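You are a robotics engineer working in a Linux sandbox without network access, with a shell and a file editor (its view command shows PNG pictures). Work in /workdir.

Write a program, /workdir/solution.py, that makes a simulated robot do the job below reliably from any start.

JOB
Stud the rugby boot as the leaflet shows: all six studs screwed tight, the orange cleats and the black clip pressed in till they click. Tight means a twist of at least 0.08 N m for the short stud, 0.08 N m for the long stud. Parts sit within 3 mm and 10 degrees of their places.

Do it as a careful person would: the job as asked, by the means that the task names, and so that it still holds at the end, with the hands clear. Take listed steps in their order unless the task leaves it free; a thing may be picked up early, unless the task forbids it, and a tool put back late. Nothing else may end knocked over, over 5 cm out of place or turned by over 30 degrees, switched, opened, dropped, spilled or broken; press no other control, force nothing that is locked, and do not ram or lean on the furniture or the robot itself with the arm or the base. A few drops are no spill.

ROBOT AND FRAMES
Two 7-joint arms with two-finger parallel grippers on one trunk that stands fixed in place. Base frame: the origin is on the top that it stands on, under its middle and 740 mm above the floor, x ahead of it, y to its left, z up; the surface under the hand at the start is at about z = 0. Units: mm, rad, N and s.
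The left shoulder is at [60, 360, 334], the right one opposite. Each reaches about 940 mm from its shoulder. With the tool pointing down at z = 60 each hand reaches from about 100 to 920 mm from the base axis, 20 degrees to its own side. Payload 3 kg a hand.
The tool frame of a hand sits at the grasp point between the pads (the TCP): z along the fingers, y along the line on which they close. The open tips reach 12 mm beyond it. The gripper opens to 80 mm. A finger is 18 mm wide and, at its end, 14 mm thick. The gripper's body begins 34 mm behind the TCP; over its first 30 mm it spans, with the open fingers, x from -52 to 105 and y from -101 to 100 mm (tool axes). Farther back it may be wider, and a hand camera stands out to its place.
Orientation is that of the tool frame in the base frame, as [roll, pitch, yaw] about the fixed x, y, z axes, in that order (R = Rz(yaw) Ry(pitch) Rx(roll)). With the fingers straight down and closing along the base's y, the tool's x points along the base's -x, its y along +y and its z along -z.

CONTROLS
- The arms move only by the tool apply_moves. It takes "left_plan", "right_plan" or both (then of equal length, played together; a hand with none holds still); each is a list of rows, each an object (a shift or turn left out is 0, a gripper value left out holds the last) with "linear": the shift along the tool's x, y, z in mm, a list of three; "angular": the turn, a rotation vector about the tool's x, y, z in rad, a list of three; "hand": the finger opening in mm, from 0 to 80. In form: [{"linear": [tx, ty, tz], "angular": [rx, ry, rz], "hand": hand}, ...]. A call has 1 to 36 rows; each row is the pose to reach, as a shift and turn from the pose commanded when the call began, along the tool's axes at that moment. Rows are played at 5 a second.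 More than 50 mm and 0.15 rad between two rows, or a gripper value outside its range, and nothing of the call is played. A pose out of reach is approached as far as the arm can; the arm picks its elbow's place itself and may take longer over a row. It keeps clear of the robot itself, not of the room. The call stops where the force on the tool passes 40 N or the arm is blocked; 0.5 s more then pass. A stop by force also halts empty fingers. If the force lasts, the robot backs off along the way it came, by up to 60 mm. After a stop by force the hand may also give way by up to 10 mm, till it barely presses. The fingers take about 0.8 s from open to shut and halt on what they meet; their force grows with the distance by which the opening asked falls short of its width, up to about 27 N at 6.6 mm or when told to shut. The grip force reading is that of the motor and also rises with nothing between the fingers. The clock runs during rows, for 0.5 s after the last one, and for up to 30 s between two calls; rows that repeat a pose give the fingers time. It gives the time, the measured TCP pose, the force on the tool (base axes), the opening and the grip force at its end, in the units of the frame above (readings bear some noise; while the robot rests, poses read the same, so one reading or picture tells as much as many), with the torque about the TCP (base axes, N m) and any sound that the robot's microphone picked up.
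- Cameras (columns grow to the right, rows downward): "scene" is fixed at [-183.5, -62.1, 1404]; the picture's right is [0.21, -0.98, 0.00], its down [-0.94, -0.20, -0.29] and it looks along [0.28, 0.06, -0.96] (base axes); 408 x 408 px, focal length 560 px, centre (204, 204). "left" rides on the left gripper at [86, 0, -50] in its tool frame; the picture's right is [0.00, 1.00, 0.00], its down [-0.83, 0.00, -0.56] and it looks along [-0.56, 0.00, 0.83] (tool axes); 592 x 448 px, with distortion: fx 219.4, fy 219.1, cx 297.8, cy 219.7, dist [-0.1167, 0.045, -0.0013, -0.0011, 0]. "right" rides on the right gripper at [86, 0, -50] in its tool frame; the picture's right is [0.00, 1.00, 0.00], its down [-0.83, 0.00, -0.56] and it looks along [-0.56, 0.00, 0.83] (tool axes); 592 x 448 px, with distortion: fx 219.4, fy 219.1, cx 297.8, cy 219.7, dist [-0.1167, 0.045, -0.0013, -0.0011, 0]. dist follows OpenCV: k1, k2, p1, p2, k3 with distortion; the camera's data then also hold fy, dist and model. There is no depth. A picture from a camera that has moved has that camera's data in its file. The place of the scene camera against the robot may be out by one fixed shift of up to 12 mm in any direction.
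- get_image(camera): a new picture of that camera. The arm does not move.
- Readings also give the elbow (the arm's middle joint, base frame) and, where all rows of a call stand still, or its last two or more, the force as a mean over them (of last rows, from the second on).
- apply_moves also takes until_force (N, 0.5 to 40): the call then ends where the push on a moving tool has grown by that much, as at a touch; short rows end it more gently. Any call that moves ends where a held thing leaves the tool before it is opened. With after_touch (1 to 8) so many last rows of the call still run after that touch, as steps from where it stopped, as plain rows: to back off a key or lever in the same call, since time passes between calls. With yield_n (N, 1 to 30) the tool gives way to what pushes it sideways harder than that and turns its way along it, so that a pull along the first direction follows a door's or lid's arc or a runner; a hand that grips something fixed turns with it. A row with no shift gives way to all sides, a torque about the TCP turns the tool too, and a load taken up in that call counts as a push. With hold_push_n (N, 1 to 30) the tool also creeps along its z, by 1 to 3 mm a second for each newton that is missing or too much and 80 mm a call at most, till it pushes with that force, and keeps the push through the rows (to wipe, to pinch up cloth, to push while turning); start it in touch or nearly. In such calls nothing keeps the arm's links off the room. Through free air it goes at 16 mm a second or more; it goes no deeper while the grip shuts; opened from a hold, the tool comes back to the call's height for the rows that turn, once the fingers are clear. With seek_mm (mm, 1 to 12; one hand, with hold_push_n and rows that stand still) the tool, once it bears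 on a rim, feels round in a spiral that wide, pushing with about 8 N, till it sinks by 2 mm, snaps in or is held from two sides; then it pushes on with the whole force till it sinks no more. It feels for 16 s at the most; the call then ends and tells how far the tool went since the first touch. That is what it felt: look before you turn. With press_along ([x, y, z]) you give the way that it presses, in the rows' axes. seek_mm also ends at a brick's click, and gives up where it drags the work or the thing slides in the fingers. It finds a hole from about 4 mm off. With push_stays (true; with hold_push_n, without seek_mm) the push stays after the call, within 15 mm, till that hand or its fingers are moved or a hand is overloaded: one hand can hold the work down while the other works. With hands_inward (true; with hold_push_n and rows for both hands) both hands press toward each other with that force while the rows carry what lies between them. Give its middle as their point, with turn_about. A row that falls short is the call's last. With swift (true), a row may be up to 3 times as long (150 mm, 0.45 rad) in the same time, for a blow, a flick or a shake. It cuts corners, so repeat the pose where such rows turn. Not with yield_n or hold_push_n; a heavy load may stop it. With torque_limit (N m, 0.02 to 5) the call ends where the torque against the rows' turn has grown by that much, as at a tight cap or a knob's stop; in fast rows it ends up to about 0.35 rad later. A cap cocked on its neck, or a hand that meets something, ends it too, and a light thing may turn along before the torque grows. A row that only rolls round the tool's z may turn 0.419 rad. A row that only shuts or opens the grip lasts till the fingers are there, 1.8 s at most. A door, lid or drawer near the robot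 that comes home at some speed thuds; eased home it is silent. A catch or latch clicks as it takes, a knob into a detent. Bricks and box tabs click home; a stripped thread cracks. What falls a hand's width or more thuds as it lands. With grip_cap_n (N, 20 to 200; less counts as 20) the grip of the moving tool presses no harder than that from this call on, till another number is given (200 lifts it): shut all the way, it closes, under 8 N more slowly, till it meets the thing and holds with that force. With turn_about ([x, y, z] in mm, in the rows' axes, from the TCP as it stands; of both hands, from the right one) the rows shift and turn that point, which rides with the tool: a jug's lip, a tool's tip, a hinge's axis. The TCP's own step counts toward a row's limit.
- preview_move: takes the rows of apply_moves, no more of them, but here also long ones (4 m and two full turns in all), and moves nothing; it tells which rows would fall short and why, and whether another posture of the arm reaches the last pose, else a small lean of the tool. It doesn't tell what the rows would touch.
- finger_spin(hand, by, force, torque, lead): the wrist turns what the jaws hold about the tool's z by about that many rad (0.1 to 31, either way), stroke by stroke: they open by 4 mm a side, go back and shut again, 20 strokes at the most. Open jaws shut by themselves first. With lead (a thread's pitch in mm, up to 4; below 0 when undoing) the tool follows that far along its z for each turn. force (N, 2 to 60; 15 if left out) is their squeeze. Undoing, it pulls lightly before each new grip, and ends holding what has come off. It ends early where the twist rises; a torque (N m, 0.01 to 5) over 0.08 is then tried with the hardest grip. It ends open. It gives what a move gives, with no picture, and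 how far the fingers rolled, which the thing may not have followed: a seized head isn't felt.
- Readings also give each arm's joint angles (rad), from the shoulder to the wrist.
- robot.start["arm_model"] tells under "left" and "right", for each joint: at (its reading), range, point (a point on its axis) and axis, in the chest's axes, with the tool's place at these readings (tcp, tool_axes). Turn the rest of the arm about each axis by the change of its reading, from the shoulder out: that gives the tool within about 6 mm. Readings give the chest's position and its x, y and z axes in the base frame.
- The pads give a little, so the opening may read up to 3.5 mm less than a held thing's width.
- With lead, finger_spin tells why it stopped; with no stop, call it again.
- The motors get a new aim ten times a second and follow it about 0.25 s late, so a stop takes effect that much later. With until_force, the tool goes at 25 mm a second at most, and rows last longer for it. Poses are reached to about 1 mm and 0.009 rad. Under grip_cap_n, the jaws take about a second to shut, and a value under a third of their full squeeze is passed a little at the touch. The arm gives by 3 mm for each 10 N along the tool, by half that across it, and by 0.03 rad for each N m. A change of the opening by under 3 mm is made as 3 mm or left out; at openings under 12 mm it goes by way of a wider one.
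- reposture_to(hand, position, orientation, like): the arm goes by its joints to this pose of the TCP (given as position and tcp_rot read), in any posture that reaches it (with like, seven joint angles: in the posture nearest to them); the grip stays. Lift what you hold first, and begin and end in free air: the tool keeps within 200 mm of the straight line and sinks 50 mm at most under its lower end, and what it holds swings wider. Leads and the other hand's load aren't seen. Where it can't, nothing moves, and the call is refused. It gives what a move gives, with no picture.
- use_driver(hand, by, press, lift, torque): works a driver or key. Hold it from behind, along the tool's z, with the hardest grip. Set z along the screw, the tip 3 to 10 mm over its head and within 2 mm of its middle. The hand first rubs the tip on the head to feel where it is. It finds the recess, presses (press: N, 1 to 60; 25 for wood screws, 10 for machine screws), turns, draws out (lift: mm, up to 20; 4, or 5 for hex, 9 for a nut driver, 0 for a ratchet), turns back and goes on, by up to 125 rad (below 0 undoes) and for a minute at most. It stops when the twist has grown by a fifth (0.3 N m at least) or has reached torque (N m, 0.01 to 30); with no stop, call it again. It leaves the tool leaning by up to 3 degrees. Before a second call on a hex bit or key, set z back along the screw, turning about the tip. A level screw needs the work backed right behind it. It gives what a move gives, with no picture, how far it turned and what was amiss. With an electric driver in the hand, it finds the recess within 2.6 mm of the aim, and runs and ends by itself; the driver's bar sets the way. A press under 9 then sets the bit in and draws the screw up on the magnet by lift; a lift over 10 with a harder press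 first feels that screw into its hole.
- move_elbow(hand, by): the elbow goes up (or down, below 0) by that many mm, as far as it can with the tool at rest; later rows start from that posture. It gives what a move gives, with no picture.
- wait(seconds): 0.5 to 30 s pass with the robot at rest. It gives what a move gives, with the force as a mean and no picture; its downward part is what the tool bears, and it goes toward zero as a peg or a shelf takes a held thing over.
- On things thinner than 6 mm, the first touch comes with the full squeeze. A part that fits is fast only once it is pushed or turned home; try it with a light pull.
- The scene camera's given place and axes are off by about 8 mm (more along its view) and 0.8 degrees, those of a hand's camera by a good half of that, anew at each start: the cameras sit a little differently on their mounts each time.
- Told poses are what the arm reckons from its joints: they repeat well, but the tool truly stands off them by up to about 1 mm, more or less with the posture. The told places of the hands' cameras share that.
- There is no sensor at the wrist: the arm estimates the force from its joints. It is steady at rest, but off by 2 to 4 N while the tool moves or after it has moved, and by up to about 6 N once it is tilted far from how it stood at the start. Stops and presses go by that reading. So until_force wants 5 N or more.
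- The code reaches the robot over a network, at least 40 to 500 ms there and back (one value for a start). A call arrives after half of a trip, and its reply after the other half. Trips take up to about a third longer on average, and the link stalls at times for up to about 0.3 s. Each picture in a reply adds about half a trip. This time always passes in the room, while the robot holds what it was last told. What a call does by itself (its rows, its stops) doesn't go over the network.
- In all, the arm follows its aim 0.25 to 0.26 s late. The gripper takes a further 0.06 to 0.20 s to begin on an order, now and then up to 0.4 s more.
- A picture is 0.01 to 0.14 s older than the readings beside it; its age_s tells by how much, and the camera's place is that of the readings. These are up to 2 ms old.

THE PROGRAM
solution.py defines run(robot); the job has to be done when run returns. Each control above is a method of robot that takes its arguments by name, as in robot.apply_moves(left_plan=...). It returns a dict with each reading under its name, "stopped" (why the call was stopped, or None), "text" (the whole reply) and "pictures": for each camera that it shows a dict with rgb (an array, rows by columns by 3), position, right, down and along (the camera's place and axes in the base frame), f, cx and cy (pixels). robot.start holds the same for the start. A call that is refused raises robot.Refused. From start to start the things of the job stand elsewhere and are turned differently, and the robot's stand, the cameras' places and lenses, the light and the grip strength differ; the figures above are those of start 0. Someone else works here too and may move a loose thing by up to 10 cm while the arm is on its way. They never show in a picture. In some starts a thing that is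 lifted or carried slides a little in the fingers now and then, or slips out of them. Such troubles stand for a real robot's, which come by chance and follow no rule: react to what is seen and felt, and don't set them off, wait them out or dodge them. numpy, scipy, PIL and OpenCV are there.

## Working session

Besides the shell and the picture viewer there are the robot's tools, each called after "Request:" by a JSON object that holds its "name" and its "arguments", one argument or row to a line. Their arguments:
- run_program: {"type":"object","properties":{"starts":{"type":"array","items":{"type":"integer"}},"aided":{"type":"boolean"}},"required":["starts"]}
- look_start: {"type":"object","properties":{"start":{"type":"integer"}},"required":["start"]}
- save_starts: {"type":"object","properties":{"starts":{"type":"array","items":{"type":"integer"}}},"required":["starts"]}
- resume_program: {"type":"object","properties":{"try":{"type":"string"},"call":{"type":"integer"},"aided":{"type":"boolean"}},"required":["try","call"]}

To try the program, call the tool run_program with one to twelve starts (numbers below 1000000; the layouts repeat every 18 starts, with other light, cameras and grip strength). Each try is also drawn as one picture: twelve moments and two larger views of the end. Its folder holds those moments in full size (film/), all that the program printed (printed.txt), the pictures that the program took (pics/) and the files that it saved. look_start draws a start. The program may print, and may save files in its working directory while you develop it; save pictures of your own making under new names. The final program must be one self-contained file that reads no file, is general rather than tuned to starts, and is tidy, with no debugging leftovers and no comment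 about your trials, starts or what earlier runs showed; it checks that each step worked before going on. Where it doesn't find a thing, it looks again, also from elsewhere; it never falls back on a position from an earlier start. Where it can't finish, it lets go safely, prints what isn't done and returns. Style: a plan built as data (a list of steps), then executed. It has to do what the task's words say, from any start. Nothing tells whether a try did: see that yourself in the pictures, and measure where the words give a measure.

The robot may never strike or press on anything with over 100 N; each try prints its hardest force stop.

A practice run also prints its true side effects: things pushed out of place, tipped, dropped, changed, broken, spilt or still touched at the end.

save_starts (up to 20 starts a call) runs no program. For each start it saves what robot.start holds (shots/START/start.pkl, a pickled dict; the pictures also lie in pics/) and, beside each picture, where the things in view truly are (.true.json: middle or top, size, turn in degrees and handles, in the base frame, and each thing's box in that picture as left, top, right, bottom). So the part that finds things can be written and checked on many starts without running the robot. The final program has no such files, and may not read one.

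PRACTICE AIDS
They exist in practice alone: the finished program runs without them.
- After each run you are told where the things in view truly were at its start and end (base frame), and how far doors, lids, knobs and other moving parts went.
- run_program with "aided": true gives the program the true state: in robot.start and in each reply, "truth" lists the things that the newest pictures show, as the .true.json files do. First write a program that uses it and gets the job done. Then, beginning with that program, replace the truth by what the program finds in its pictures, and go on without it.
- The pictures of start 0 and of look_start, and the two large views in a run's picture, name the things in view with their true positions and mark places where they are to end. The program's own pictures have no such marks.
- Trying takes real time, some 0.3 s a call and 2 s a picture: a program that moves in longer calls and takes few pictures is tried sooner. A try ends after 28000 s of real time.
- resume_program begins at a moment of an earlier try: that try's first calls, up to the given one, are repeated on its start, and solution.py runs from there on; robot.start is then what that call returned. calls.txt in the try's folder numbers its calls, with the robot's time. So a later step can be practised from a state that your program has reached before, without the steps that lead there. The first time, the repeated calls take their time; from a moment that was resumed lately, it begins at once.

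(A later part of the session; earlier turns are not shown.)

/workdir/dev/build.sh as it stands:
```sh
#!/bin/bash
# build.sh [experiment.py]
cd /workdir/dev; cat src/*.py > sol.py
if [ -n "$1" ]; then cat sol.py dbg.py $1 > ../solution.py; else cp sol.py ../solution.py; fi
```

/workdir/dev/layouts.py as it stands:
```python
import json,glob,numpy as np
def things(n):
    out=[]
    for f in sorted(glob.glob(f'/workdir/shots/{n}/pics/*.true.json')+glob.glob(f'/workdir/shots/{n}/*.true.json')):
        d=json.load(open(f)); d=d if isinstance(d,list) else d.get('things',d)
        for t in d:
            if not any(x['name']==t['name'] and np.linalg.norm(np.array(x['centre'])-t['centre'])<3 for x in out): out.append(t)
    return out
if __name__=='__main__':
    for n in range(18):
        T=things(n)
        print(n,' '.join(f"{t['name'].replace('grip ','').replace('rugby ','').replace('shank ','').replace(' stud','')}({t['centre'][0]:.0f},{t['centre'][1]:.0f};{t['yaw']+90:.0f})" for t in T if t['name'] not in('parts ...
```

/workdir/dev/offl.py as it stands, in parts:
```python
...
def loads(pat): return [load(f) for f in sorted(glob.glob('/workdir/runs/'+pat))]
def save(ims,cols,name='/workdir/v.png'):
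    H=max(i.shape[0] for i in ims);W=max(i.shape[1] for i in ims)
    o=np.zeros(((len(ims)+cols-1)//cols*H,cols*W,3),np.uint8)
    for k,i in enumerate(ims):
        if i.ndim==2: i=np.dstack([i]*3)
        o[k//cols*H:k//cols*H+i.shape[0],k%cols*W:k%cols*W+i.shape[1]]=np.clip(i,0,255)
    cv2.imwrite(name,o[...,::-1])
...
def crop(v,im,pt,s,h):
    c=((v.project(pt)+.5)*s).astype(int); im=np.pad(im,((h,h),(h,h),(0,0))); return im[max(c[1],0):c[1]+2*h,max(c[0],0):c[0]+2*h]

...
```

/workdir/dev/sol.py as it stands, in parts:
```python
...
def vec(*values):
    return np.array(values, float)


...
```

```bash
cd /workdir/dev; cat src/30_motion.py src/45_boot.py; cat lg.sh fit.sh res.sh log.py e_full.py e_part.py
```

```text
# ---------------------------------------------------------------- moving the arms

ROW_MM, ROW_RAD, ROWS_PER_CALL = 45.0, 0.14, 20
TRAVEL_Z = 200.0
HELD_PART = span((-30, 30), (-30, 30), (4, 26))


def fractions(n):
    return np.arange(1, n + 1) / n


class Arm:
    """One arm: keeps the pose last commanded, and turns poses into rows."""

    def __init__(self, rig, side):
        self.rig, self.side = rig, side
        self.opening, self.laden = 80.0, False
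        self.camera_fix = np.zeros(6)
        self.p, self.R = self.measured()

    def reading(self, name):
        return np.array(self.rig.last[f"{self.side}_{name}"], float)

    def measured(self):
        return self.reading("position"), Rotation.from_euler("xyz", self.reading("tcp_rot")).as_matrix()

    def joints(self):
        return self.reading("joint angles")

    def gap(self):
        return float(self.reading("finger_gap"))

    def push(self):
        """How hard the tool bears downward."""
        return self.reading("contact_force")[2]

    def resting(self):
        return norm(self.p - rest_pose(self.side)[0]) < 10

    def hand_boxes(self):
        return np.vstack([finger_boxes(max(self.opening, self.gap())), HAND_BODY] + [[HELD_PART]] * self.laden)

    def boxes(self):
        return np.vstack([placed(self.hand_boxes(), *self.measured()), link_boxes(self.side, self.joints())])

    def rows(self, p, R):
        return [{"linear": (self.R.T @ (a - self.p)).tolist(), "angular": log_rot(self.R.T @ A).tolist()}
                for a, A in zip(p, R)]

    def call(self, name, **arguments):
        """A control that leaves the tool at a place of its own choosing."""
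        reply = self.rig.call(name, **arguments)
        self.p, self.R = self.measured()
        return reply

    def play(self, p, R, opening=None, **options):
        """Pass through the poses, one row each; gives the last reply."""
        for k in range(0, len(p), ROWS_PER_CALL):
            rows = self.rows(p[k:k + ROWS_PER_CALL], R[k:k + ROWS_PER_CALL])
            if opening is not None:
                rows[0]["hand"] = self.opening = float(opening)
            reply = self.rig.call("apply_moves", **{f"{self.side}_plan": rows}, **options)
            self.p, self.R = p[k + len(rows) - 1], R[k + len(rows) - 1]
            if reply["stopped"] or "hold_push_n" in options or norm(self.measured()[0] - self.p) > 12:
                self.p, self.R = self.measured()
                break
        return reply

    def line(self, p, R=None, step=ROW_MM, rest=0, **options):
        """A straight move with at most step mm to the row, and rest rows of standing still."""
        R = self.R if R is None else R
        n = int(np.ceil(max(norm(p - self.p) / step, norm(log_rot(self.R.T @ R)) / ROW_RAD, 1)))
        return self.play(*straight(self.p, self.R, p, R, np.r_[fractions(n), np.ones(rest)]), **options)

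    def settle(self, p, R=None, step=ROW_MM, within=0.45, **options):
        """A straight move through free air, corrected by the readings till it is close."""
        R = self.R if R is None else R
        reply = self.line(p, R, step, **options)
        for _ in range(3):
            at, axes = self.measured()
            if reply["stopped"] or norm(at - p) > 6:
                raise Trouble(f"the {self.side} hand stopped {norm(at - p):.0f} mm short ({reply['stopped']})")
            if norm(at - p) < within and norm(log_rot(axes.T @ R)) < 0.012:
                break
            self.p, self.R = (self.p + at) / 2 if norm(self.p - at) < 0.8 else at, axes
            reply = self.line(p, R)

    def grip(self, opening):
        if abs(opening - self.opening) >= 3:
            self.line(self.p, opening=opening)

    def routes(self, p, R, obstacles):
        """Clear routes to a pose, shortest first."""
        p0, R0, q0 = self.p, self.R, self.joints()
        hand = self.hand_boxes()
        margin = min(8.0, box_gaps(placed(hand, np.array([p0, p]), np.array([R0, R])), obstacles).min() - 0.5)
        outs, ins = (self.ways_up(a, A, hand, obstacles, margin) for a, A in ((p0, R0), (p, R)))
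        corners = np.array([[p0, *a, *b[::-1], p] for a in outs for b in ins])
        corners = corners[np.argsort(norm(np.diff(corners, axis=1)).sum(1))]
        for batch in np.array_split(corners, np.arange(6, len(corners), 12)):
            ps, Rs = self.through(batch, R0, R, (3, 4, 16, 4, 3))
            q, room = track(self.side, q0, ps, Rs)
            for k in np.flatnonzero(room > 0):
                if (box_gaps(placed(hand, ps[k], Rs[k]), obstacles).min() >= margin
                        and box_gaps(link_boxes(self.side, q[k]), foreign(self.side, obstacles)).min() > 0):
                    yield self.paced(batch[k], R0, R)

    def ways_up(self, p, R, hand, obstacles, margin):
        """Pairs of corners that lead clear from a pose up to the height for travel."""
        outward = unit((p - SHOULDER[self.side]) * vec(1, 1, 0))
        ways = [(p, p)]
        for first in (p - R[:, 2] * 50, p - R[:, 2] * 110, p + UP * 50, p + UP * 110):
            for aside in (0 * UP, outward * 70, outward * 140, vec(-70, 0, 0)):
                for z in (TRAVEL_Z, TRAVEL_Z + 110):
                    if p[2] < z - 10:
                        low = p + (first - p) * min(1, (z - p[2]) / max(first[2] - p[2], 1))
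                        ways.append((low, low + aside + UP * (z - low[2])))
        ways = np.unique(np.round(ways, 6), axis=0)
        u = fractions(8)[:, None, None]
        along = np.concatenate([p + u * (ways[:, 0] - p), ways[:, 0] + u * (ways[:, 1] - ways[:, 0])])
        ways = ways[box_gaps(placed(hand, along, R), obstacles).min((0, 2)) >= margin]
        return ways[np.argsort(norm(ways[:, 0] - p) + norm(ways[:, 1] - ways[:, 0]))]

    def through(self, corners, R0, R1, counts):
        """Poses along routes (n, 6, 3): two straight legs, a swing and two straight legs."""
        A, B = (np.broadcast_to(R, (len(corners), 3, 3)) for R in (R0, R1))
        legs = straight, straight, partial(swing, self.side, self.joints()[6]), straight, straight
        poses = [leg(corners[:, k], A if k < 3 else B, corners[:, k + 1], A if k < 2 else B, fractions(n))
                 for k, (leg, n) in enumerate(zip(legs, counts)) if n]
        return [np.concatenate(part, 1) for part in zip(*poses)]

    def paced(self, corners, R0, R1):
        """One route as rows within the robot's limits."""
        p, R = swing(self.side, self.joints()[6], corners[2], R0, corners[3], R1, np.linspace(0, 1, 41))
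        counts = np.ceil(norm(np.diff(corners, axis=0)) / ROW_MM - 1e-3).astype(int)
        counts[2] = np.ceil(40 * max(norm(np.diff(p, axis=0)).max() / ROW_MM,
                                     norm(log_rot(inv(R[:-1]) @ R[1:])).max() / ROW_RAD, 1e-3))
        return [part[0] for part in self.through(corners[None], R0, R1, counts)]

    def in_reach(self, p, R):
        keep = np.unique(np.linspace(0, len(p) - 1, 36).round().astype(int))
        reply = self.rig.robot.preview_move(**{f"{self.side}_plan": self.rows(p[keep], R[keep])})
        return "fall short" not in reply["text"]

    def reach(self, p, R, onward=None, ignore=None):
        """Go to a pose by a clear route, if there is one and a further point can be reached from there."""
        for ps, Rs in islice(self.routes(p, R, self.rig.obstacles(self, ignore)), 3):
            further = [] if onward is None else [(p + onward) / 2, onward]
            if self.in_reach(np.array([*ps, *further]), np.array([*Rs, *[R] * len(further)])):
                reply = self.play(ps, Rs)
                if not reply["stopped"] and 3 < norm(self.measured()[0] - p) < 25:
                    reply = self.line(p, R, rest=2)
                short = norm(self.measured()[0] - p)
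                if reply["stopped"] or short > 6:
                    self.p, self.R = self.measured()
                    raise Trouble(f"the {self.side} hand stopped {short:.0f} mm short on its way ({reply['stopped']})")
                return True
        return False

    def travel(self, p, R, onward=None):
        """Go to a pose, if need be by way of the rest pose."""
        if not (self.reach(p, R, onward) or self.retire() and self.reach(p, R, onward)):
            raise Trouble(f"no clear route for the {self.side} hand to {np.round(p)}")

    def retire(self):
        """Go out of the other arm's way and into the usual posture; tells whether that took a move."""
        if self.resting():
            return False
        p, R = rest_pose(self.side)
        if not self.reach(p, R):
            self.line(self.p + UP * max(TRAVEL_Z + 110 - self.p[2], 0), until_force=15)
        if not self.resting() or np.abs(self.joints() - REST_JOINTS).max() > 0.3:
            self.call("reposture_to", hand=self.side, position=p.tolist(), like=REST_JOINTS.tolist(),
                      orientation=Rotation.from_matrix(R).as_euler("xyz").tolist())
        return True


# ---------------------------------------------------------------- the boot

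@dataclass(eq=False)
class Place:
    """A socket or slot: the part that it takes, and its mouth in the boot's frame (heel toward +y)."""
    kind: str
    at: np.ndarray


PLACES = [Place(kind, vec(*at)) for kind, at in (
    ("long stud", (20.8, 96.5, -3.9)), ("long stud", (-21.4, 96.6, -4.0)),
    ("short stud", (31.2, -29.5, 3.0)), ("short stud", (-30.0, -29.5, 3.0)),
    ("short stud", (26.6, -73.5, 3.0)), ("short stud", (-30.9, -73.4, 3.0)),
    ("cleat", (23.6, 57.3, -2.7)), ("cleat", (-23.2, 57.3, -2.7)),
    ("cleat", (-0.7, -51.5, 3.0)), ("cleat", (-4.7, -101.5, 1.3)),
    ("clip", (2.2, 12.1, 1.4)))]
MOUTHS = {"long stud": (0.0, 4.5), "short stud": (0.0, 4.5), "cleat": (4.5, 2.7), "clip": (13.3, 2.7)}
SOLE_Z = 123.0


def boot_axes(pose):
    """Origin and axes of the boot from x, y, z (mm) and roll, pitch, yaw (0.01 rad)."""
    return pose[:3], turn(2, pose[5] / 100) @ turn(1, pose[4] / 100) @ turn(0, pose[3] / 100)


def mouth_scores(view, points, pitch):
    """For each kind of place, how much each point of a grid on the sole looks like its mouth."""
    tone = tones(view.sample(points))
    dark = (tone[..., 0] - 2 * tone[..., 2]).astype(np.float32)
    shown, scores = view.shows(points), {}
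    for kind, (half_length, radius) in MOUTHS.items():
        x, y, _ = np.moveaxis(grid(np.zeros(3), np.eye(3), radius + 4, half_length + radius + 4, pitch), -1, 0)
        out = np.hypot(x, np.maximum(np.abs(y) - half_length, 0))
        pattern = np.clip((out - radius) / max(pitch, 1), -0.5, 0.5) + np.clip((out - 2.4) / max(pitch, 1), -0.5, 0.5)
        pad = [(n // 2, n // 2) for n in pattern.shape]
        score = cv2.matchTemplate(np.pad(dark, pad, "edge"), pattern.astype(np.float32), cv2.TM_CCOEFF_NORMED)
        scores[kind] = np.maximum(score, 0) ** 2 * shown
    return scores


def match_sole(views, pose, places, reach, turns, pitch):
    """The boot's pose, within reach of a guess, at which the given places show best, and how well."""
    origin, R = boot_axes(pose)
    n, spare = round(reach / pitch), round(115 / pitch)
    points = grid(origin, R, (n + spare) * pitch, (n + spare) * pitch, pitch)
    each = [mouth_scores(view, points, pitch) for view in views]
    loose = np.ones((2 * round(2 / pitch) + 1,) * 2, np.uint8)
    scores = {kind: np.mean([cv2.GaussianBlur(cv2.dilate(s[kind], loose), None, 1) for s in each], 0) for kind in MOUTHS}
    far = norm(grid(np.zeros(3), np.eye(3), n * pitch, n * pitch, pitch)) / reach
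    found = []
    for angle in turns:
        corners = np.round(apply(turn(2, angle), [place.at for place in places])[:, :2] / pitch).astype(int) + spare
        total = np.mean([scores[place.kind][i:i + 2 * n + 1, j:j + 2 * n + 1]
                         for place, (i, j) in zip(places, corners)], 0) - 0.03 * far - 0.1 * abs(angle)
        i, j = np.unravel_index(total.argmax(), total.shape)
        found.append((total[i, j], np.r_[points[i + spare, j + spare], pose[3:5], pose[5] + 100 * angle]))
    return max(found, key=lambda f: f[0])[::-1]


def trace_mouth(view, pose, place):
    """Pixels on the outline of a place's mouth, or None if it does not show clearly."""
    origin, R = boot_axes(pose)
    patch = grid(origin + R @ place.at, R, 12, 24, 0.5)
    score = mouth_scores(view, patch, 0.5)[place.kind][15:-15, 39:-39]
    middle = patch[15:-15, 39:-39][np.unravel_index(score.argmax(), score.shape)]
    outline, normals = (v @ R.T for v in stadium(*MOUTHS[place.kind]))
    if score.max() < 0.35 or not view.shows(middle + outline).all():
        return None
    steps = np.arange(-2.0, 2.01, 0.1)
    for reach in (1.3, 0.8):
        tone = tones(view.sample(middle + outline[:, None] + normals[:, None] * steps[:, None])) * vec(1, 0, -2)
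        slope = ndimage.gaussian_filter1d(tone, 2.5, axis=1, order=1)
        edge = np.maximum(slope.sum(-1), 0) if place.kind in ("cleat", "clip") else norm(slope)
        offsets = steps[(edge * (np.abs(steps) < reach)).argmax(1)]
        A = np.c_[normals @ R[:, :2], np.ones(len(normals)), (outline @ R[:, 1]) * (normals @ R[:, 0]) / 10]
        A[:, 3] *= MOUTHS[place.kind][0] > 0
        fit = least_squares(lambda x: A @ x - offsets, np.zeros(4), loss="cauchy", f_scale=0.2)
        middle = middle + R[:, :2] @ fit.x[:2]
    if np.median(np.abs(fit.fun)) > 0.3:
        return None
    along = (R[:, 1] + R[:, 0] * fit.x[3] / 10) * MOUTHS[place.kind][0] / 2
    return view.project(np.array([middle - along, middle + along]))


def fit_boot(sightings, pose, fix=None):
    """The boot's pose, and given a first fix also the camera's mount, from (view, place, pixels)."""
    views = {view for view, _, _ in sightings} if fix is not None else ()

    def errors(x):
        origin, R = boot_axes(x[:6])
        for view in views:
            view.correct(x[6:])
        ends = [view.project(origin + (place.at + np.outer((-0.5, 0.5), (0, MOUTHS[place.kind][0], 0))) @ R.T) - uv
                for view, place, uv in sightings]
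        level = np.r_[x[2] - SOLE_Z, x[3:5]] * (vec(1.2, 0.3, 0.3) if views else 0.3 if len(sightings) > 5 else 2.0)
        return np.r_[np.ravel(ends), level, (x[:6] - pose) * 0.01, x[6:] * vec(0.05, 0.05, 0.05, 0.3, 0.3, 0.3)]

    x = least_squares(errors, np.r_[pose, np.zeros(6) if fix is None else fix], loss="soft_l1", f_scale=0.5).x
    misses = np.abs(errors(x)[:4 * len(sightings)]).reshape(-1, 4).max(1, initial=0)
    return x[:6], x[6:], [sighting for sighting, miss in zip(sightings, misses) if miss < 2.0]


def sight_boot(view, pose, places):
    """Find the given places in one view, starting near a pose; gives the new pose and the sightings."""
    pose, _ = match_sole([view], pose, places, 24, np.radians(np.arange(-10, 11)), 1.0)
    for _ in range(2):
        traces = [(view, place, trace_mouth(view, pose, place)) for place in places]
        pose, _, sightings = fit_boot([trace for trace in traces if trace[2] is not None], pose)
    return pose, sightings
#!/bin/bash
# lg.sh run from to : compact log
awk -v a=$2 -v b=$3 '{ if ($1!="##") n=$1; if (n>=a && n<=b) print }' /workdir/runs/$1/log.txt | sed -E 's/ \[[-0-9. ]*\] (\[|$)/ \1/; s/\[ +/[/g; s/ +/ /g; s/ apply / /; s/^([0-9]+) [a-z_>]*>([a-z_]+>[a-z_]+>[a-z_]+) /\1 \2 /; s/ right / R /; s/ left / L /' | cut -c1-${4:-200}
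#!/bin/bash
# fit.sh run from to : contact phases, compact
python3 - "$@" <<'P'
import sys,re
run,a,b=sys.argv[1],int(sys.argv[2]),int(sys.argv[3]); n=0; out=''
for l in open(f'/workdir/runs/{run}/log.txt'):
    if l[0].isdigit(): n=int(l.split()[0])
    if not a<=n<=b: continue
    if l.startswith('## boot'):
        v=re.search(r'\[([^]]*)\] (\d+)',l); t=re.search(r'rugby b (\[[^]]*\] y\S+ t\S+)',l); out+=f"\n boot {' '.join(v[1].split())} n{v[2]} {t[1] if t else ''} |"
    elif l.startswith('## rise'): out+=' r'+l.split()[2]
    elif l.startswith(('## STEP','## TROUBLE')): out+='\n'+l[3:100].strip()
    elif re.search('bear_down|snap_in>line|catch_thread>line|finge ',l):
        p=re.search(r'p=\[([^]]*)\]',l)[1].split(); F=re.search(r'F=\[([^]]*)\]',l)[1].split()
        k='b' if 'bear_down' in l else 'S' if 'finge ' in l else ''
        if k=='b' and not out.rstrip().split()[-1].startswith('b'): out+=f'\n   {n} ({p[0]},{p[1]})'
        out+=f" {k}{p[2]}:{F[2]}"+(' SNAP' if 'heard' in l else '')+(' '+' '.join(re.findall(r'rolled: (\S+?)\'|(rose)',l)[0]) if k=='S' else '')+(' TIGHT' if 'rose' in l else '')
print(out)
P
#!/bin/bash
# res.sh statefile body.py : build a solution that starts from a frozen state
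cd /workdir/dev; python - "$1" > e_state.py <<'P'
import sys; print('STATE=',open(sys.argv[1],'rb').read())
P
cat >> e_state.py <<'P'
def resumed(robot,calls=0):
    global RIG
    rig=RIG=Rig(robot); thaw(rig,pickle.loads(STATE)); rig.calls=calls
    for a in rig.arms.values(): a.p,a.R=a.measured()
    return rig
P
cat log.py e_full.py e_state.py $2 > e.py; ./build.sh e.py
# ---- logging
import inspect as I
def _note(rig,r):
    T=r.get('truth') or []; rig.T=getattr(rig,'T',[]); rig.lastT=T
    for t in T:
        if t['name'] not in KIND: rig.T=[x for x in rig.T if x['name']!=t['name']]+[t]
    return T
_call=Rig.call
def call(s,name,**k):
    r=_call(s,name,**k); s.calls=getattr(s,'calls',0)+1
    side=k.get('hand') or ('left' if 'left_plan' in k else 'right')
    where='>'.join(f.function for f in I.stack(0)[1:6][::-1] if f.function not in('play','call','run','<module>'))
    with open('log.txt','a') as f: print(s.calls,name[:5],where,st(s.arms[side]),s.arms[side].joints(),[e[:100] for e in extra(r)] or '',file=f)
    return r
Rig.call=call
def look(s,arm,tag=None):
    names=[f.function for f in I.stack(0)[1:5] if f.function not in('look_from','<listcomp>')]
    arm.line(arm.p); r=s.robot.get_image(camera=arm.side); s.calls+=1; _note(s,r); dump(s,arm.side,r,tag or names[0])
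    v=View(r['pictures'][arm.side],arm); v.r=r; v.n=s.calls; return v
Rig.look=look
def loose(T): return [true_part(t) for t in T if t['name'] in KIND and t['centre'][2]<40]
def merge(rig,parts):
    for p in parts:
        rig.scene.parts=[q for q in rig.scene.parts if not(q.kind==p.kind and norm(q.xy-p.xy)<8)]+[p]
_ir=Arm.in_reach
def in_reach(s,p,R):
    s.rig.calls=getattr(s.rig,'calls',0)+1; rb=s.rig.robot
    class P:
        def preview_move(_,**k): P.r=rb.preview_move(**k); return P.r
    s.rig.robot=P()
    try: ok=_ir(s,p,R)
    finally: s.rig.robot=rb
    if not ok:
        with open('log.txt','a') as f: print('## preview',s.rig.calls,s.side,p[-1],P.r['text'].replace('\n',' ')[:600],file=f)
    return ok
Arm.in_reach=in_reach
# ---- tracing
def L(*a):
    with open('log.txt','a') as f: print('##',*a,file=f)
def short(p): return f"{p.kind} {p.rest} {p.xy.round(1)} y{np.degrees(wrap(p.yaw)):.0f} f{p.floor:.0f}"
def nearest(rig,p):
    c=[q for q in loose(getattr(rig,'lastT',[])) if q.kind==p.kind]
    if not c: return ''
    q=min(c,key=lambda q:norm(q.xy-p.xy)); return f"true {q.rest} d{(p.xy-q.xy).round(1)} dy{np.degrees(wrap(p.yaw-q.yaw)):.0f}"
_mp=match_part
def match_part(views,scene,guess,reach,rests,yaws):
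    r=_mp(views,scene,guess,reach,rests,yaws); L('match',len(views),short(r[0]),f's{r[1]:.2f} l{r[2]:.2f}',nearest(RIG,r[0])); return r
_sr=sole_rise
def sole_rise(*a):
    r=_sr(*a); L('rise',r); return r
_sb=sight_boot
def sight_boot(v,pose,places):
    r=_sb(v,pose,places); L('boot',r[0],len(r[1]),tshow(v.r) if v.r.get('truth') else ''); return r
_sv=survey
def survey(rig,*a):
    _sv(rig,*a); L('survey',rig.scene.leaflet[0],[(p.kind,p.xy.round()) for p in rig.scene.parts])
_ll=locate_leaflet
def locate_leaflet(*a):
    r=_ll(*a); L('leaflet score',r[1]); return r
_co=carry_out
def carry_out(rig,step):
    global RIG; RIG=rig; rig.calls=getattr(rig,'calls',0); L('STEP',step.name)
    pickle.dump(freeze(rig),open(f'state_{rig.calls:04d}.state','wb'))
    r=_co(rig,step); L('END',step.name,r); TL.append(f"{rig.calls}@{rig.last['time']:.0f}"); return r
def freeze(rig):
    S=rig.scene
    return dict(scene={**vars(S),'parts':[vars(p) for p in S.parts],'fitted':[PLACES.index(p) for p in S.fitted]},aims=rig.aims,sweeps=rig.sweeps,arms={s:{k:v for k,v in vars(a).items() if k!='rig'} for s,a in rig.arms.items()})
def thaw(rig,d):
    s=d['scene']; rig.scene=Scene(**{**s,'parts':[Part(**p) for p in s['parts']],'fitted':[PLACES[k] for k in s['fitted']]}); rig.aims=d['aims']; rig.sweeps=d['sweeps']
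    for side,a in d['arms'].items(): vars(rig.arms[side]).update(a)
_TI=Trouble.__init__
def _ti(s,m): _TI(s,m); L('TROUBLE',m)
Trouble.__init__=_ti
TL=[]
_run=run
def run(robot):
    try: _run(robot)
    finally: print(*TL)
_mk=make_plan
def make_plan():
    P=_mk(); return [P[k] for k in (0,1,8,11,12,2,6,13)]
```

```bash
cd /workdir/runs; ls | grep 023; ls 023_start21 | head -30; grep -n "^## \(STEP\|TROUBLE\|match\)" 023_start21/log.txt | cut -c1-170 | head -70
```

```text
023_start21
023_start22
023_start23
023_start24
023_start26
023_start27
023_start28
023_start29
023_start34
023_start38
0007_sweep_left.pkl
0011_sweep_left.pkl
0015_sweep_left.pkl
0022_sweep_right.pkl
0026_sweep_right.pkl
0030_sweep_right.pkl
0034_find_boot_right.pkl
0038_find_boot_right.pkl
0042_find_boot_right.pkl
0047_find_boot_right.pkl
0053_find_boot_left.pkl
0057_find_boot_left.pkl
0061_find_boot_left.pkl
0066_find_boot_left.pkl
0070_inspect_left.pkl
0075_confirm_left.pkl
0092_inspect_left.pkl
0107_confirm_right.pkl
0138_look_at_place_left.pkl
0156_look_at_place_left.pkl
0161_inspect_left.pkl
0168_confirm_right.pkl
0202_look_at_place_left.pkl
0225_look_at_place_left.pkl
0230_inspect_left.pkl
0234_inspect_left.pkl
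0238_inspect_left.pkl
0246_sweep_left.pkl
0250_sweep_left.pkl
0254_sweep_left.pkl
1:## STEP find the boot
46:## STEP map the table
50:## STEP press in cleat 1
53:## match 1 cleat lying [ 486.  -125.8] y-100 f0 s2.65 l0.46 true lying d[1.  1.2] dy-1
57:## match 1 cleat lying [ 486.4 -125.4] y-99 f0 s2.90 l2.89 true lying d[1.4 1.6] dy0
72:## match 1 cleat lying [ 350.5 -296.4] y-80 f0 s2.75 l0.49 true lying d[0.5 1.6] dy0
85:## match 1 cleat lying [ 348.9 -295.6] y-75 f0 s1.94 l1.93 true lying d[-1.1  2.4] dy5
131:## STEP press in cleat 4
135:## match 1 cleat lying [ 411.3 -295.4] y-118 f0 s2.84 l0.60 true lying d[1.3 1.6] dy-1
141:## match 1 cleat lying [ 409.3 -295.4] y-115 f0 s2.00 l2.00 true lying d[-0.7  1.6] dy2
195:## STEP press in clip 1
199:## match 1 clip upright [472.2   2.6] y113 f0 s6.66 l0.54 true upright d[0.2 1.6] dy-179
202:## match 2 clip upright [471.8   2.6] y-67 f0 s6.88 l0.69 true upright d[-0.2  1.6] dy1
205:## match 3 clip upright [472.2   2.6] y113 f0 s6.70 l1.11 true upright d[0.2 1.6] dy-179
228:## match 1 clip upright [471.3   1.6] y112 f0 s6.84 l0.62 true upright d[-0.7  0.6] dy180
231:## match 2 clip upright [471.3   1.6] y-67 f0 s7.16 l0.64 true upright d[-0.7  0.6] dy1
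234:## match 3 clip upright [471.3   2. ] y112 f0 s6.93 l1.11 true upright d[-0.7  1. ] dy180
239:## match 1 clip upright [472.9   0.8] y106 f0 s5.56 l5.56 true upright d[ 0.9 -0.2] dy174
245:## TROUBLE the right fingers stand 20.2 mm apart on a part 48 mm wide
252:## match 1 clip upright [457.7  10.4] y59 f0 s6.54 l0.49 true upright d[-1.3  0.4] dy180
255:## match 2 clip upright [457.7  10.4] y59 f0 s6.95 l0.55 true upright d[-1.3  0.4] dy180
258:## match 3 clip upright [457.7  10.4] y59 f0 s7.05 l1.03 true upright d[-1.3  0.4] dy180
267:## match 1 clip upright [457.7  10.8] y60 f0 s6.84 l6.79 true upright d[-1.3  0.8] dy-179
272:## TROUBLE the right fingers stand 11.0 mm apart on a part 48 mm wide
283:## match 1 clip upright [437.7   6. ] y-68 f0 s3.17 l0.13 true lying d[3.7 5. ] dy1
286:## match 2 clip upright [437.7  -0.4] y-68 f0 s3.70 l0.00 true lying d[ 3.7 -1.4] dy1
289:## match 3 clip upright [437.7  -0.4] y110 f0 s4.36 l0.19 true lying d[ 3.7 -1.4] dy179
293:## match 1 clip upright [435.3  -0.4] y108 f0 s6.88 l6.86 true lying d[ 1.3 -1.4] dy177
301:## TROUBLE the right fingers stand 14.2 mm apart on a part 48 mm wide
308:## match 1 clip leaning [427.3   8.8] y57 f0 s4.22 l0.02 true lying d[-0.7  4.8] dy179
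311:## match 2 clip leaning [426.5   3.2] y59 f0 s4.19 l0.12 true lying d[-1.5 -0.8] dy-179
314:## match 3 clip upright [428.1   6.4] y57 f0 s4.23 l0.11 true lying d[0.1 2.4] dy179
318:## match 1 clip upright [428.9   2.4] y66 f0 s4.53 l4.45 true lying d[ 0.9 -1.6] dy-172
329:## match 1 clip leaning [426.1   8.8] y57 f0 s4.12 l0.02 true lying d[-1.9  4.8] dy179
337:## match 2 clip leaning [427.3   7.6] y59 f0 s4.15 l0.03 true lying d[-0.7  3.6] dy-179
345:## match 3 clip upright [428.5   6.8] y58 f0 s4.50 l0.09 true lying d[0.5 2.8] dy180
350:## match 1 clip upright [433.7   7.2] y58 f0 s4.63 l4.64 true lying d[5.7 3.2] dy180
360:## match 1 clip leaning [428.5   7.2] y57 f0 s4.13 l0.01 true lying d[0.5 3.2] dy179
368:## match 2 clip upright [428.5   6.8] y59 f0 s4.13 l0.00 true lying d[0.5 2.8] dy-179
371:## match 3 clip upright [428.1   7.2] y-122 f0 s4.26 l0.02 true lying d[0.1 3.2] dy-0
375:## match 1 clip upright [427.7   4.4] y-122 f0 s3.90 l3.91 true lying d[-0.3  0.4] dy-0
382:## TROUBLE the right fingers stand 14.2 mm apart on a part 38 mm wide
392:## match 1 clip upright [428.9   7.2] y-92 f0 s4.04 l0.00 true lying d[-4.1  3.2] dy1
400:## match 2 clip upright [430.1   7.2] y87 f0 s4.17 l0.17 true lying d[-2.9  3.2] dy180
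403:## match 3 clip upright [431.3   6.8] y85 f0 s4.52 l0.08 true lying d[-1.7  2.8] dy178
407:## match 1 clip upright [439.3   7.6] y92 f0 s4.74 l4.71 true lying d[6.3 3.6] dy-175
416:## match 1 clip upright [430.1   6.8] y87 f0 s4.18 l0.05 true lying d[-2.9  2.8] dy180
424:## match 2 clip upright [430.1   6.8] y87 f0 s4.31 l0.20 true lying d[-2.9  2.8] dy180
432:## match 3 clip upright [431.7   6.8] y87 f0 s4.70 l0.17 true lying d[-1.3  2.8] dy180
445:## match 1 clip upright [434.9   5.6] y87 f0 s4.71 l4.74 true lying d[1.9 1.6] dy180
451:## TROUBLE the left fingers stand 14.3 mm apart on a part 38 mm wide
457:## match 1 clip leaning [428.1   5.6] y118 f0 s4.51 l0.21 true lying d[-2.9  2.6] dy180
460:## match 2 clip upright [429.7   5.2] y113 f0 s4.16 l0.09 true lying d[-1.3  2.2] dy175
463:## match 3 clip lying [430.9   4.4] y118 f0 s4.57 l0.08 true lying d[-0.1  1.4] dy180
467:## match 1 clip lying [432.9   3.6] y116 f0 s7.83 l7.77 true lying d[1.9 0.6] dy178
473:## TROUBLE the left fingers stand 14.2 mm apart on a part 51 mm wide
477:## STEP take the hands clear
```

```bash
cd /workdir; cat dev/dbg.py dev/offl.py
```

```text
# ---- development helpers
import pickle, time, json, traceback
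np.set_printoptions(precision=2, suppress=True, linewidth=170)
def extra(r):
    return [l for l in r['text'].split('\n') if not l.startswith(('left_','right_','chest','time','left joints','right joints','stops so far'))]
def dump(rig, side, r, tag):
    pickle.dump(dict(pic=r['pictures'][side],read={k:v for k,v in rig.last.items() if k not in('pictures','text','truth')},truth=r.get('truth'),fix=rig.arms[side].camera_fix),open(f'{rig.calls:04d}_{tag}_{side}.pkl','wb'))
def st(a): return f"{a.side} p={a.measured()[0]} gap={a.gap()} F={a.reading('contact_force')} t={a.rig.last['time']}"
def tshow(r,names=('boot','stud','cleat','clip')):
    return ' | '.join(f"{t['name'][:7]} {t['centre']} y{t['yaw']} t{t['tilt']} {t['foot_top_z']}" for t in r['truth'] if t['name'].split()[-1] in names and t['centre'][2]>50)
KIND={'long stud':'long stud','short stud':'short stud','grip cleat':'cleat','shank clip':'clip'}
def true_part(t):
    kind=KIND[t['name']]; rest=min(SHAPES[kind].rests,key=lambda r:abs(SHAPES[kind].rests[r][0]-t['tilt']))
    z=t['foot_top_z'][0]; floor=0 if z<6 else 12 if z<14 else 16
    return Part(kind,rest,vec(*t['centre'][:2]),np.radians(t['yaw']+90),floor)
def true_leaflet(t):
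    R=turn(2,np.radians(t['yaw']+90)); return vec(*t['centre'])*vec(1,1,0)-R[:,0]*98,R
def true_fixtures(S,T,leaflet=True):
    for t in T:
        if t['name']=='leaflet' and leaflet: S.leaflet=true_leaflet(t)
        if t['name']=='parts bin': S.bins=[box(vec(*t['centre']),vec(*t['size'])/2+10,turn(2,np.radians(t['yaw'])))]
    S.flats=true_flats(T)
def true_flats(T):
    return [box(vec(*t['centre']),vec(*t['size'])/2,turn(2,np.radians(t['yaw']))) for t in T if 'holder' in t['name'] or t['name']=='clipboard']
# offline world from saved truth
import sys; sys.path.insert(0,'/workdir/dev')
exec(open('/workdir/dev/sol.py').read()); exec(open('/workdir/dev/dbg.py').read()); exec(open('/workdir/dev/truthrig.py').read())
from layouts import things as _things
BOOTS={1:(306,-100),4:(356,-50),13:(356,50)}
ODD={(12,'cleat holder'):dict(centre=[295,-150,8],yaw=-110),(17,'stud holder'):dict(centre=[345,215,8],yaw=-105)}
def layout(n):
    T=_things(n); names=[t['name'] for t in T]
    if 'rugby boot' not in names: T.append(dict(name='rugby boot',centre=[*BOOTS[n],79],size=[248,88,95],yaw=-90))
    B=vec(*[t for t in T if t['name']=='rugby boot'][0]['centre'])
    for name,off,size,z in (('stud holder',(10,235),(84,132,16),8),('cleat holder',(10,-240),(92,132,16),8),('parts bin',(245,445),(150,235,125),63),('clipboard',(245,-445),(320,230,18),9)):
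        if name not in names and (n,name) in ODD: T.append(dict(name=name,size=size,**ODD[n,name]))
        elif name not in names: T.append(dict(name=name,centre=[B[0]+off[0],B[1]+off[1],z],size=size,yaw=-90))
    return T
import glob
class FakeArm:
    def __init__(s,d,side): s.side=side; s.d=d; s.camera_fix=np.zeros(6)
    def measured(s): r=s.d['read']; return vec(*r[s.side+'_position']),Rotation.from_euler('xyz',r[s.side+'_tcp_rot']).as_matrix()
    def hand_boxes(s): return np.vstack([finger_boxes(s.d['read'][s.side+'_finger_gap']),HAND_BODY])
def load(f):
    d=pickle.load(open(f,'rb')); v=View(d['pic'],FakeArm(d,'left' if f.endswith('left.pkl') else 'right')); v.d=d; v.f=f
    if d.get('fix') is not None: v.correct(d['fix'])
    return v
def loads(pat): return [load(f) for f in sorted(glob.glob('/workdir/runs/'+pat))]
def save(ims,cols,name='/workdir/v.png'):
    H=max(i.shape[0] for i in ims);W=max(i.shape[1] for i in ims)
    o=np.zeros(((len(ims)+cols-1)//cols*H,cols*W,3),np.uint8)
    for k,i in enumerate(ims):
        if i.ndim==2: i=np.dstack([i]*3)
        o[k//cols*H:k//cols*H+i.shape[0],k%cols*W:k%cols*W+i.shape[1]]=np.clip(i,0,255)
    cv2.imwrite(name,o[...,::-1])
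def true_scene(n):
    T=layout(n); S=Scene(); B=[t for t in T if 'boot' in t['name']][0]['centre']; S.boot=vec(B[0],B[1],SOLE_Z,0,0,0); S.jig=S.boot.copy()
    S.parts=[true_part(t) for t in T if t['name'] in KIND]; true_fixtures(S,T)
    return S
def draw(v,boxes,s=3,col=(0,255,0),im=None):
    if im is None: im=np.ascontiguousarray(cv2.resize(v.rgb,None,fx=s,fy=s,interpolation=cv2.INTER_CUBIC).clip(0,255).astype(np.uint8))
    for b in boxes:
        for ax in range(3):
            for s1 in(-1,1):
                for s2 in(-1,1):
                    c=np.zeros((9,3)); c[:,ax]=np.linspace(-1,1,9); c[:,(ax+1)%3]=s1; c[:,(ax+2)%3]=s2
                    uv=v.project(b[3]+(c*b[4])@b[:3].T)
                    cv2.polylines(im,[((uv+.5)*s).astype(np.int32)],False,col,1)
    return im
def crop(v,im,pt,s,h):
    c=((v.project(pt)+.5)*s).astype(int); im=np.pad(im,((h,h),(h,h),(0,0))); return im[max(c[1],0):c[1]+2*h,max(c[0],0):c[0]+2*h]

def pushed(n):
    S=true_scene(n); lf=[t for t in layout(n) if t['name']=='leaflet'][0]; rel=lf['centre'][0]-S.boot[0]; lf['centre'][0]+=min(296-rel,42); lf['yaw']=-90; S.leaflet=true_leaflet(lf); return S
def calibrated(pat,S):
    V=loads(pat); pose=S.boot
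    for side in SIDES:
        W=[v for v in V if v.f.endswith(side+'.pkl')]; C=[v for v in W if 'calib' in v.f]
        for v in C: v.correct(np.zeros(6))
        sg=sum((sight_boot(v,pose,PLACES)[1] for v in C),[]); pose,fix,seen=fit_boot(sg,pose,np.zeros(6)); print(side,pose,fix,len(seen))
        for v in W: v.correct(fix)
    return V
import os
def run_views(folder):
    V=loads(folder+'/*.pkl'); fix={v.side:v.d['fix'] for v in V}
    for v in V: v.correct(fix[v.side]); v.tag=os.path.basename(v.f).split('_',1)[1].rsplit('_',1)[0]; v.n=int(os.path.basename(v.f)[:4]); v.T=v.d['truth'] or []
    return V
def loose(T): return [true_part(t) for t in T if t['name'] in KIND and t['centre'][2]<40]
def target(v,V=None):
    P=loose(v.T)
    if not P: return None
    if v.tag in('hover','confirm'): p,R=FakeArm(v.d,v.side).measured(); aim=p[:2]
    else: aim=v.p[:2]
    return min(P,key=lambda q:norm(q.xy-aim))
D=[18,19,20,23,24,25,26,30,31,32,33,35]
```

```bash
cd /workdir/dev; ./lg.sh 023_start21 226 310 190 | grep -v "reach>play\|look>line" | head -70; grep -n "^## \(STEP\|TROUBLE\|match\|survey\)" ../runs/023_start24/log.txt | cut -c1-250 | sed -n 8,60p
```

```text
226 go>grip>line L p=[353. -94.6 194.9] gap=79.9 F=[0.5 -0.2 -0.5] t=299.8 
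228 inspect>go>reach L p=[472.3 -83.1 146.6] gap=79.9 F=[0. 1. 0.] t=301.4 
## match 1 clip upright [472.2 2.6] y113 f0 s6.66 l0.54 true upright d[0.2 1.6] dy-179
232 inspect>go>reach L p=[506. -74.5 105.2] gap=79.9 F=[-0.3 -0.1 0. ] t=309.3 
## match 2 clip upright [471.8 2.6] y-67 f0 s6.88 l0.69 true upright d[-0.2 1.6] dy1
236 inspect>go>reach L p=[505. 78.6 105.3] gap=79.9 F=[2.6 -0.4 -0.8] t=318.5 
## match 3 clip upright [472.2 2.6] y113 f0 s6.70 l1.11 true upright d[0.2 1.6] dy-179
240 make_room>go>reach L p=[557.6 53.2 129.5] gap=79.9 F=[0. 1.3 -1.5] t=331.2 
241 free_up>make_room>line L p=[615.3 54. 132.5] gap=79.4 F=[-8.6 3.5 6.5] t=335.9 
242 free_up>make_room>line L p=[558.2 53.3 130. ] gap=79.9 F=[-0.1 1.2 -0.3] t=336.9 
244 sweep>look_from>reach L p=[534.3 80.6 303.9] gap=79.9 F=[1.6 -1.3 -0.7] t=338.9 
248 sweep>look_from>reach L p=[305.6 75.8 288.2] gap=79.9 F=[0.8 -0.1 -0.3] t=342.0 
252 sweep>look_from>reach L p=[425. 291. 287.7] gap=79.9 F=[0.9 -1.3 0. ] t=345.2 
256 use>retire>reach L p=[428.7 475.2 339.9] gap=79.9 F=[1.1 -0.8 -0.1] t=348.1 
257 repos survey>sweep>use>retire L p=[429.9 475. 339.8] gap=79.9 F=[1.5 1.2 0.7] t=350.6 
258 look_from>grip>line R p=[430.1 -474.5 340. ] gap=80.0 F=[1.5 1.3 0.6] t=352.0 
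260 sweep>look_from>reach R p=[536.1 -81.1 302.4] gap=80.0 F=[0.4 0.6 -0.1] t=355.7 
264 sweep>look_from>reach R p=[306.8 -74.6 287.5] gap=80.0 F=[-0.3 1.5 -0.8] t=359.6 
268 sweep>look_from>reach R p=[426.4 -290.9 287.2] gap=80.0 F=[-3.6 2.6 -0.1] t=362.7 
## leaflet score 2.571453332901001
## survey [('short stud', array([473., 56.])), ('cleat', array([213., 60.])), ('cleat', array([229., -61.])), ('short stud', array([490., 188.])), ('short stud', array([248., 186.])), ('long
272 inspect>go>reach R p=[558.7 0.3 110.2] gap=80.0 F=[-0.5 0.9 0.2] t=379.7 
## match 1 clip upright [471.3 1.6] y112 f0 s6.84 l0.62 true upright d[-0.7 0.6] dy180
276 inspect>go>reach R p=[520.2 -42. 57.5] gap=80.0 F=[0.3 1.5 1.3] t=385.8 
## match 2 clip upright [471.3 1.6] y-67 f0 s7.16 l0.64 true upright d[-0.7 0.6] dy1
280 inspect>go>reach R p=[520.7 42.8 57.1] gap=80.0 F=[1.2 -0.4 0.3] t=395.7 
## match 3 clip upright [471.3 2. ] y112 f0 s6.93 l1.11 true upright d[-0.7 1. ] dy180
283 go>grip>line R p=[520.6 42.6 56.8] gap=61.0 F=[1.5 -0.1 0.3] t=408.7 
285 relocate>go>reach R p=[525.1 46.9 185.7] gap=61.0 F=[0.7 2.1 -0.6] t=413.6 
286 relocate>go>reach R p=[472.9 0.5 54. ] gap=61.0 F=[-1. 1.1 0. ] t=415.6 
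## match 1 clip upright [472.9 0.8] y106 f0 s5.56 l5.56 true upright d[0.9 -0.2] dy174
289 relocate>pick>line R p=[474.6 -0.6 34.6] gap=61.0 F=[0.3 1.3 0.1] t=419.5 
290 pick>settle>line R p=[474.3 -0.2 17.8] gap=61.0 F=[0.6 1. -0.2] t=420.8 
291 pick>settle>line R p=[473.8 0.7 19. ] gap=61.0 F=[0.8 0.4 0.1] t=421.6 
292 relocate>pick>line R p=[473.7 0.8 16.1] gap=61.0 F=[0.1 1.4 1.3] t=422.6 
293 pick>grip>line R p=[473.9 0.2 15.4] gap=20.2 F=[-0.5 1.2 0. ] t=424.2 
## TROUBLE the R fingers stand 20.2 mm apart on a part 48 mm wide
294 pick>grip>line R p=[473.9 0.2 15.4] gap=60.1 F=[-0.5 1.2 0. ] t=425.4 
295 relocate>pick>line R p=[474.1 -0.7 55.4] gap=60.1 F=[0.5 1.1 0.2] t=426.3 
296 go>grip>line R p=[473.6 -0.1 55.3] gap=80.0 F=[0.8 1.1 0.5] t=427.7 
298 inspect>go>reach R p=[546.1 0.4 125.8] gap=80.0 F=[0.2 0.7 1. ] t=432.6 
299 inspect>go>reach R p=[558. 1.9 111.9] gap=80.0 F=[0.3 0.4 1. ] t=433.8 
## match 1 clip upright [457.7 10.4] y59 f0 s6.54 l0.49 true upright d[-1.3 0.4] dy180
303 inspect>go>reach R p=[519.4 -40.6 58.3] gap=80.0 F=[0.9 0.5 0.5] t=440.3 
## match 2 clip upright [457.7 10.4] y59 f0 s6.95 l0.55 true upright d[-1.3 0.4] dy180
307 inspect>go>reach R p=[519.7 43.6 58.8] gap=80.0 F=[0.8 0.3 1. ] t=448.2 
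## match 3 clip upright [457.7 10.4] y59 f0 s7.05 l1.03 true upright d[-1.3 0.4] dy180
310 go>grip>line R p=[519.7 43.6 58.8] gap=61.0 F=[0.8 0.2 1. ] t=460.5 
## preview 311 R [458.82 10.9 16.41] right hand would fall short: row 27, 28, 29, 30, 31, 32, 33, 34 (row 27: the arm would meet the robot's body; short by 1.0 mm and 1.449 rad; another post
## preview 312 R [458.82 10.9 16.41] right hand would fall short: row 28, 29, 30, 31, 32, 33, 34, 35 (row 28: the arm would meet the robot's body; short by 1.0 mm and 1.449 rad; another post
## preview 313 R [458.82 10.9 16.41] right hand would fall short: row 23, 24, 25, 26, 27, 28, 29, 30, 31, 32, 33, 34, 35 (row 23: joint 2, 7 at its end (1 is at the shoulder); short by 1.0 m
75:## match 1 cleat lying [ 423.8 -298.1] y162 f0 s1.84 l1.84 true lying d[-0.2  0.9] dy1
143:## STEP press in cleat 4
148:## match 1 cleat lying [ 334.1 -109.2] y-106 f0 s2.66 l0.56 true lying d[-0.9  0.8] dy-1
152:## match 1 cleat lying [ 334.1 -108.4] y-102 f0 s3.12 l3.11 true lying d[-0.9  1.6] dy3
167:## match 1 cleat lying [ 424.4 -273.3] y-100 f0 s2.86 l0.48 true lying d[-0.6  0.7] dy1
171:## match 1 cleat lying [ 424.4 -272.9] y-97 f0 s2.27 l2.27 true lying d[-0.6  1.1] dy4
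222:## STEP press in clip 1
226:## match 1 clip leaning [414.9 -71.8] y178 f0 s6.06 l0.18 true leaning d[-1.1  1.2] dy1
229:## match 2 clip leaning [415.3 -71.8] y177 f0 s6.08 l0.14 true leaning d[-0.7  1.2] dy-0
232:## match 3 clip upright [414.9 -71.8] y-2 f0 s6.19 l0.01 true leaning d[-1.1  1.2] dy-179
236:## match 1 clip upright [422.5 -78.2] y8 f0 s5.93 l5.84 true leaning d[ 6.5 -5.2] dy-169
240:## match 1 clip leaning [414.9 -71.8] y177 f0 s6.24 l0.12 true leaning d[-1.1  1.2] dy-0
243:## match 2 clip leaning [415.3 -71.8] y177 f0 s6.17 l0.13 true leaning d[-0.7  1.2] dy-0
246:## match 3 clip leaning [415.3 -71.8] y177 f0 s6.25 l0.02 true leaning d[-0.7  1.2] dy-0
268:## survey [554.47  50.65   0.  ] [('short stud', array([404., 408.])), ('cleat', array([ 170., -133.])), ('short stud', array([490., 134.])), ('cleat', array([ 343., -307.])), ('long stud', array([443., -16.])), ('long stud', array([220., 166.]))
271:## match 1 clip leaning [415.4 -72. ] y177 f0 s6.62 l0.25 true leaning d[-0.6  1. ] dy-0
281:## match 2 clip leaning [415.4 -72. ] y178 f0 s6.79 l0.01 true leaning d[-0.6  1. ] dy1
284:## match 3 clip upright [415.8 -72.4] y-3 f0 s6.74 l0.05 true leaning d[-0.2  0.6] dy180
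288:## match 1 clip upright [419.  -72.4] y-2 f0 s6.07 l6.06 true leaning d[3.  0.6] dy-179
294:## TROUBLE the right fingers stand 26.0 mm apart on a part 51 mm wide
301:## match 1 clip leaning [416.2 -56.4] y-160 f0 s6.71 l0.18 true leaning d[-0.8  1.6] dy1
304:## match 2 clip leaning [416.2 -56.4] y-160 f0 s5.81 l0.33 true leaning d[-0.8  1.6] dy1
307:## match 3 clip leaning [416.2 -56.4] y-160 f0 s5.83 l0.16 true leaning d[-0.8  1.6] dy1
308:## TROUBLE no hand has room to grip the clip at [416. -56.]
309:## TROUBLE no hand has room to grip the clip at [416. -56.]
310:## TROUBLE no hand has room to grip the clip at [416. -56.]
311:## TROUBLE no hand has room to grip the clip at [416. -56.]
312:## TROUBLE no hand has room to grip the clip at [416. -56.]
314:## STEP take the hands clear
```

```bash
cd /workdir/dev; ./build.sh >/dev/null; cat > t1.py <<'E'
exec(open('offl.py').read())
V=loads('023_start21/02[6-9]*.pkl')+loads('023_start21/03[0-6]*.pkl')
ims=[]
for v in V:
    T=[t for t in (v.d['truth'] or []) if t['name']=='shank clip']
    if not T or 'sweep' in v.f: continue
    t=T[0]; print(os.path.basename(v.f),t['centre'],t['size'],t['yaw'],t['tilt'],t['foot_top_z'])
    s=4; im=cv2.resize(v.rgb,None,fx=s,fy=s,interpolation=cv2.INTER_CUBIC)
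    ims.append(crop(v,im,vec(*t['centre']),s,200))
save(ims[:12],4)
E
python t1.py
```

```text
0274_inspect_right.pkl [472.0, 1.0, 8.0] [54.0, 21.0, 15.0] -158.0 0 [0.0, 15.0]
0278_inspect_right.pkl [472.0, 1.0, 8.0] [54.0, 21.0, 15.0] -158.0 0 [0.0, 15.0]
0282_inspect_right.pkl [472.0, 1.0, 8.0] [54.0, 21.0, 15.0] -158.0 0 [0.0, 15.0]
0288_confirm_right.pkl [472.0, 1.0, 8.0] [54.0, 21.0, 15.0] -158.0 0 [0.0, 15.0]
0301_inspect_right.pkl [459.0, 10.0, 8.0] [54.0, 21.0, 15.0] 149.0 0 [0.0, 15.0]
0305_inspect_right.pkl [459.0, 10.0, 8.0] [54.0, 21.0, 15.0] 149.0 0 [0.0, 15.0]
0309_inspect_right.pkl [459.0, 10.0, 8.0] [54.0, 21.0, 15.0] 149.0 0 [0.0, 15.0]
0320_confirm_right.pkl [459.0, 10.0, 8.0] [54.0, 21.0, 15.0] 149.0 0 [0.0, 15.0]
0337_inspect_right.pkl [434.0, 1.0, 11.0] [54.0, 21.0, 15.0] -159.0 90 [0.0, 21.0]
0341_inspect_right.pkl [434.0, 1.0, 11.0] [54.0, 21.0, 15.0] -159.0 90 [0.0, 21.0]
0345_inspect_right.pkl [434.0, 1.0, 11.0] [54.0, 21.0, 15.0] -159.0 90 [0.0, 21.0]
0350_confirm_right.pkl [434.0, 1.0, 11.0] [54.0, 21.0, 15.0] -159.0 90 [0.0, 21.0]
0365_inspect_right.pkl [428.0, 4.0, 11.0] [54.0, 21.0, 15.0] 148.0 90 [0.0, 21.0]
0369_inspect_right.pkl [428.0, 4.0, 11.0] [54.0, 21.0, 15.0] 148.0 90 [0.0, 21.0]
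```

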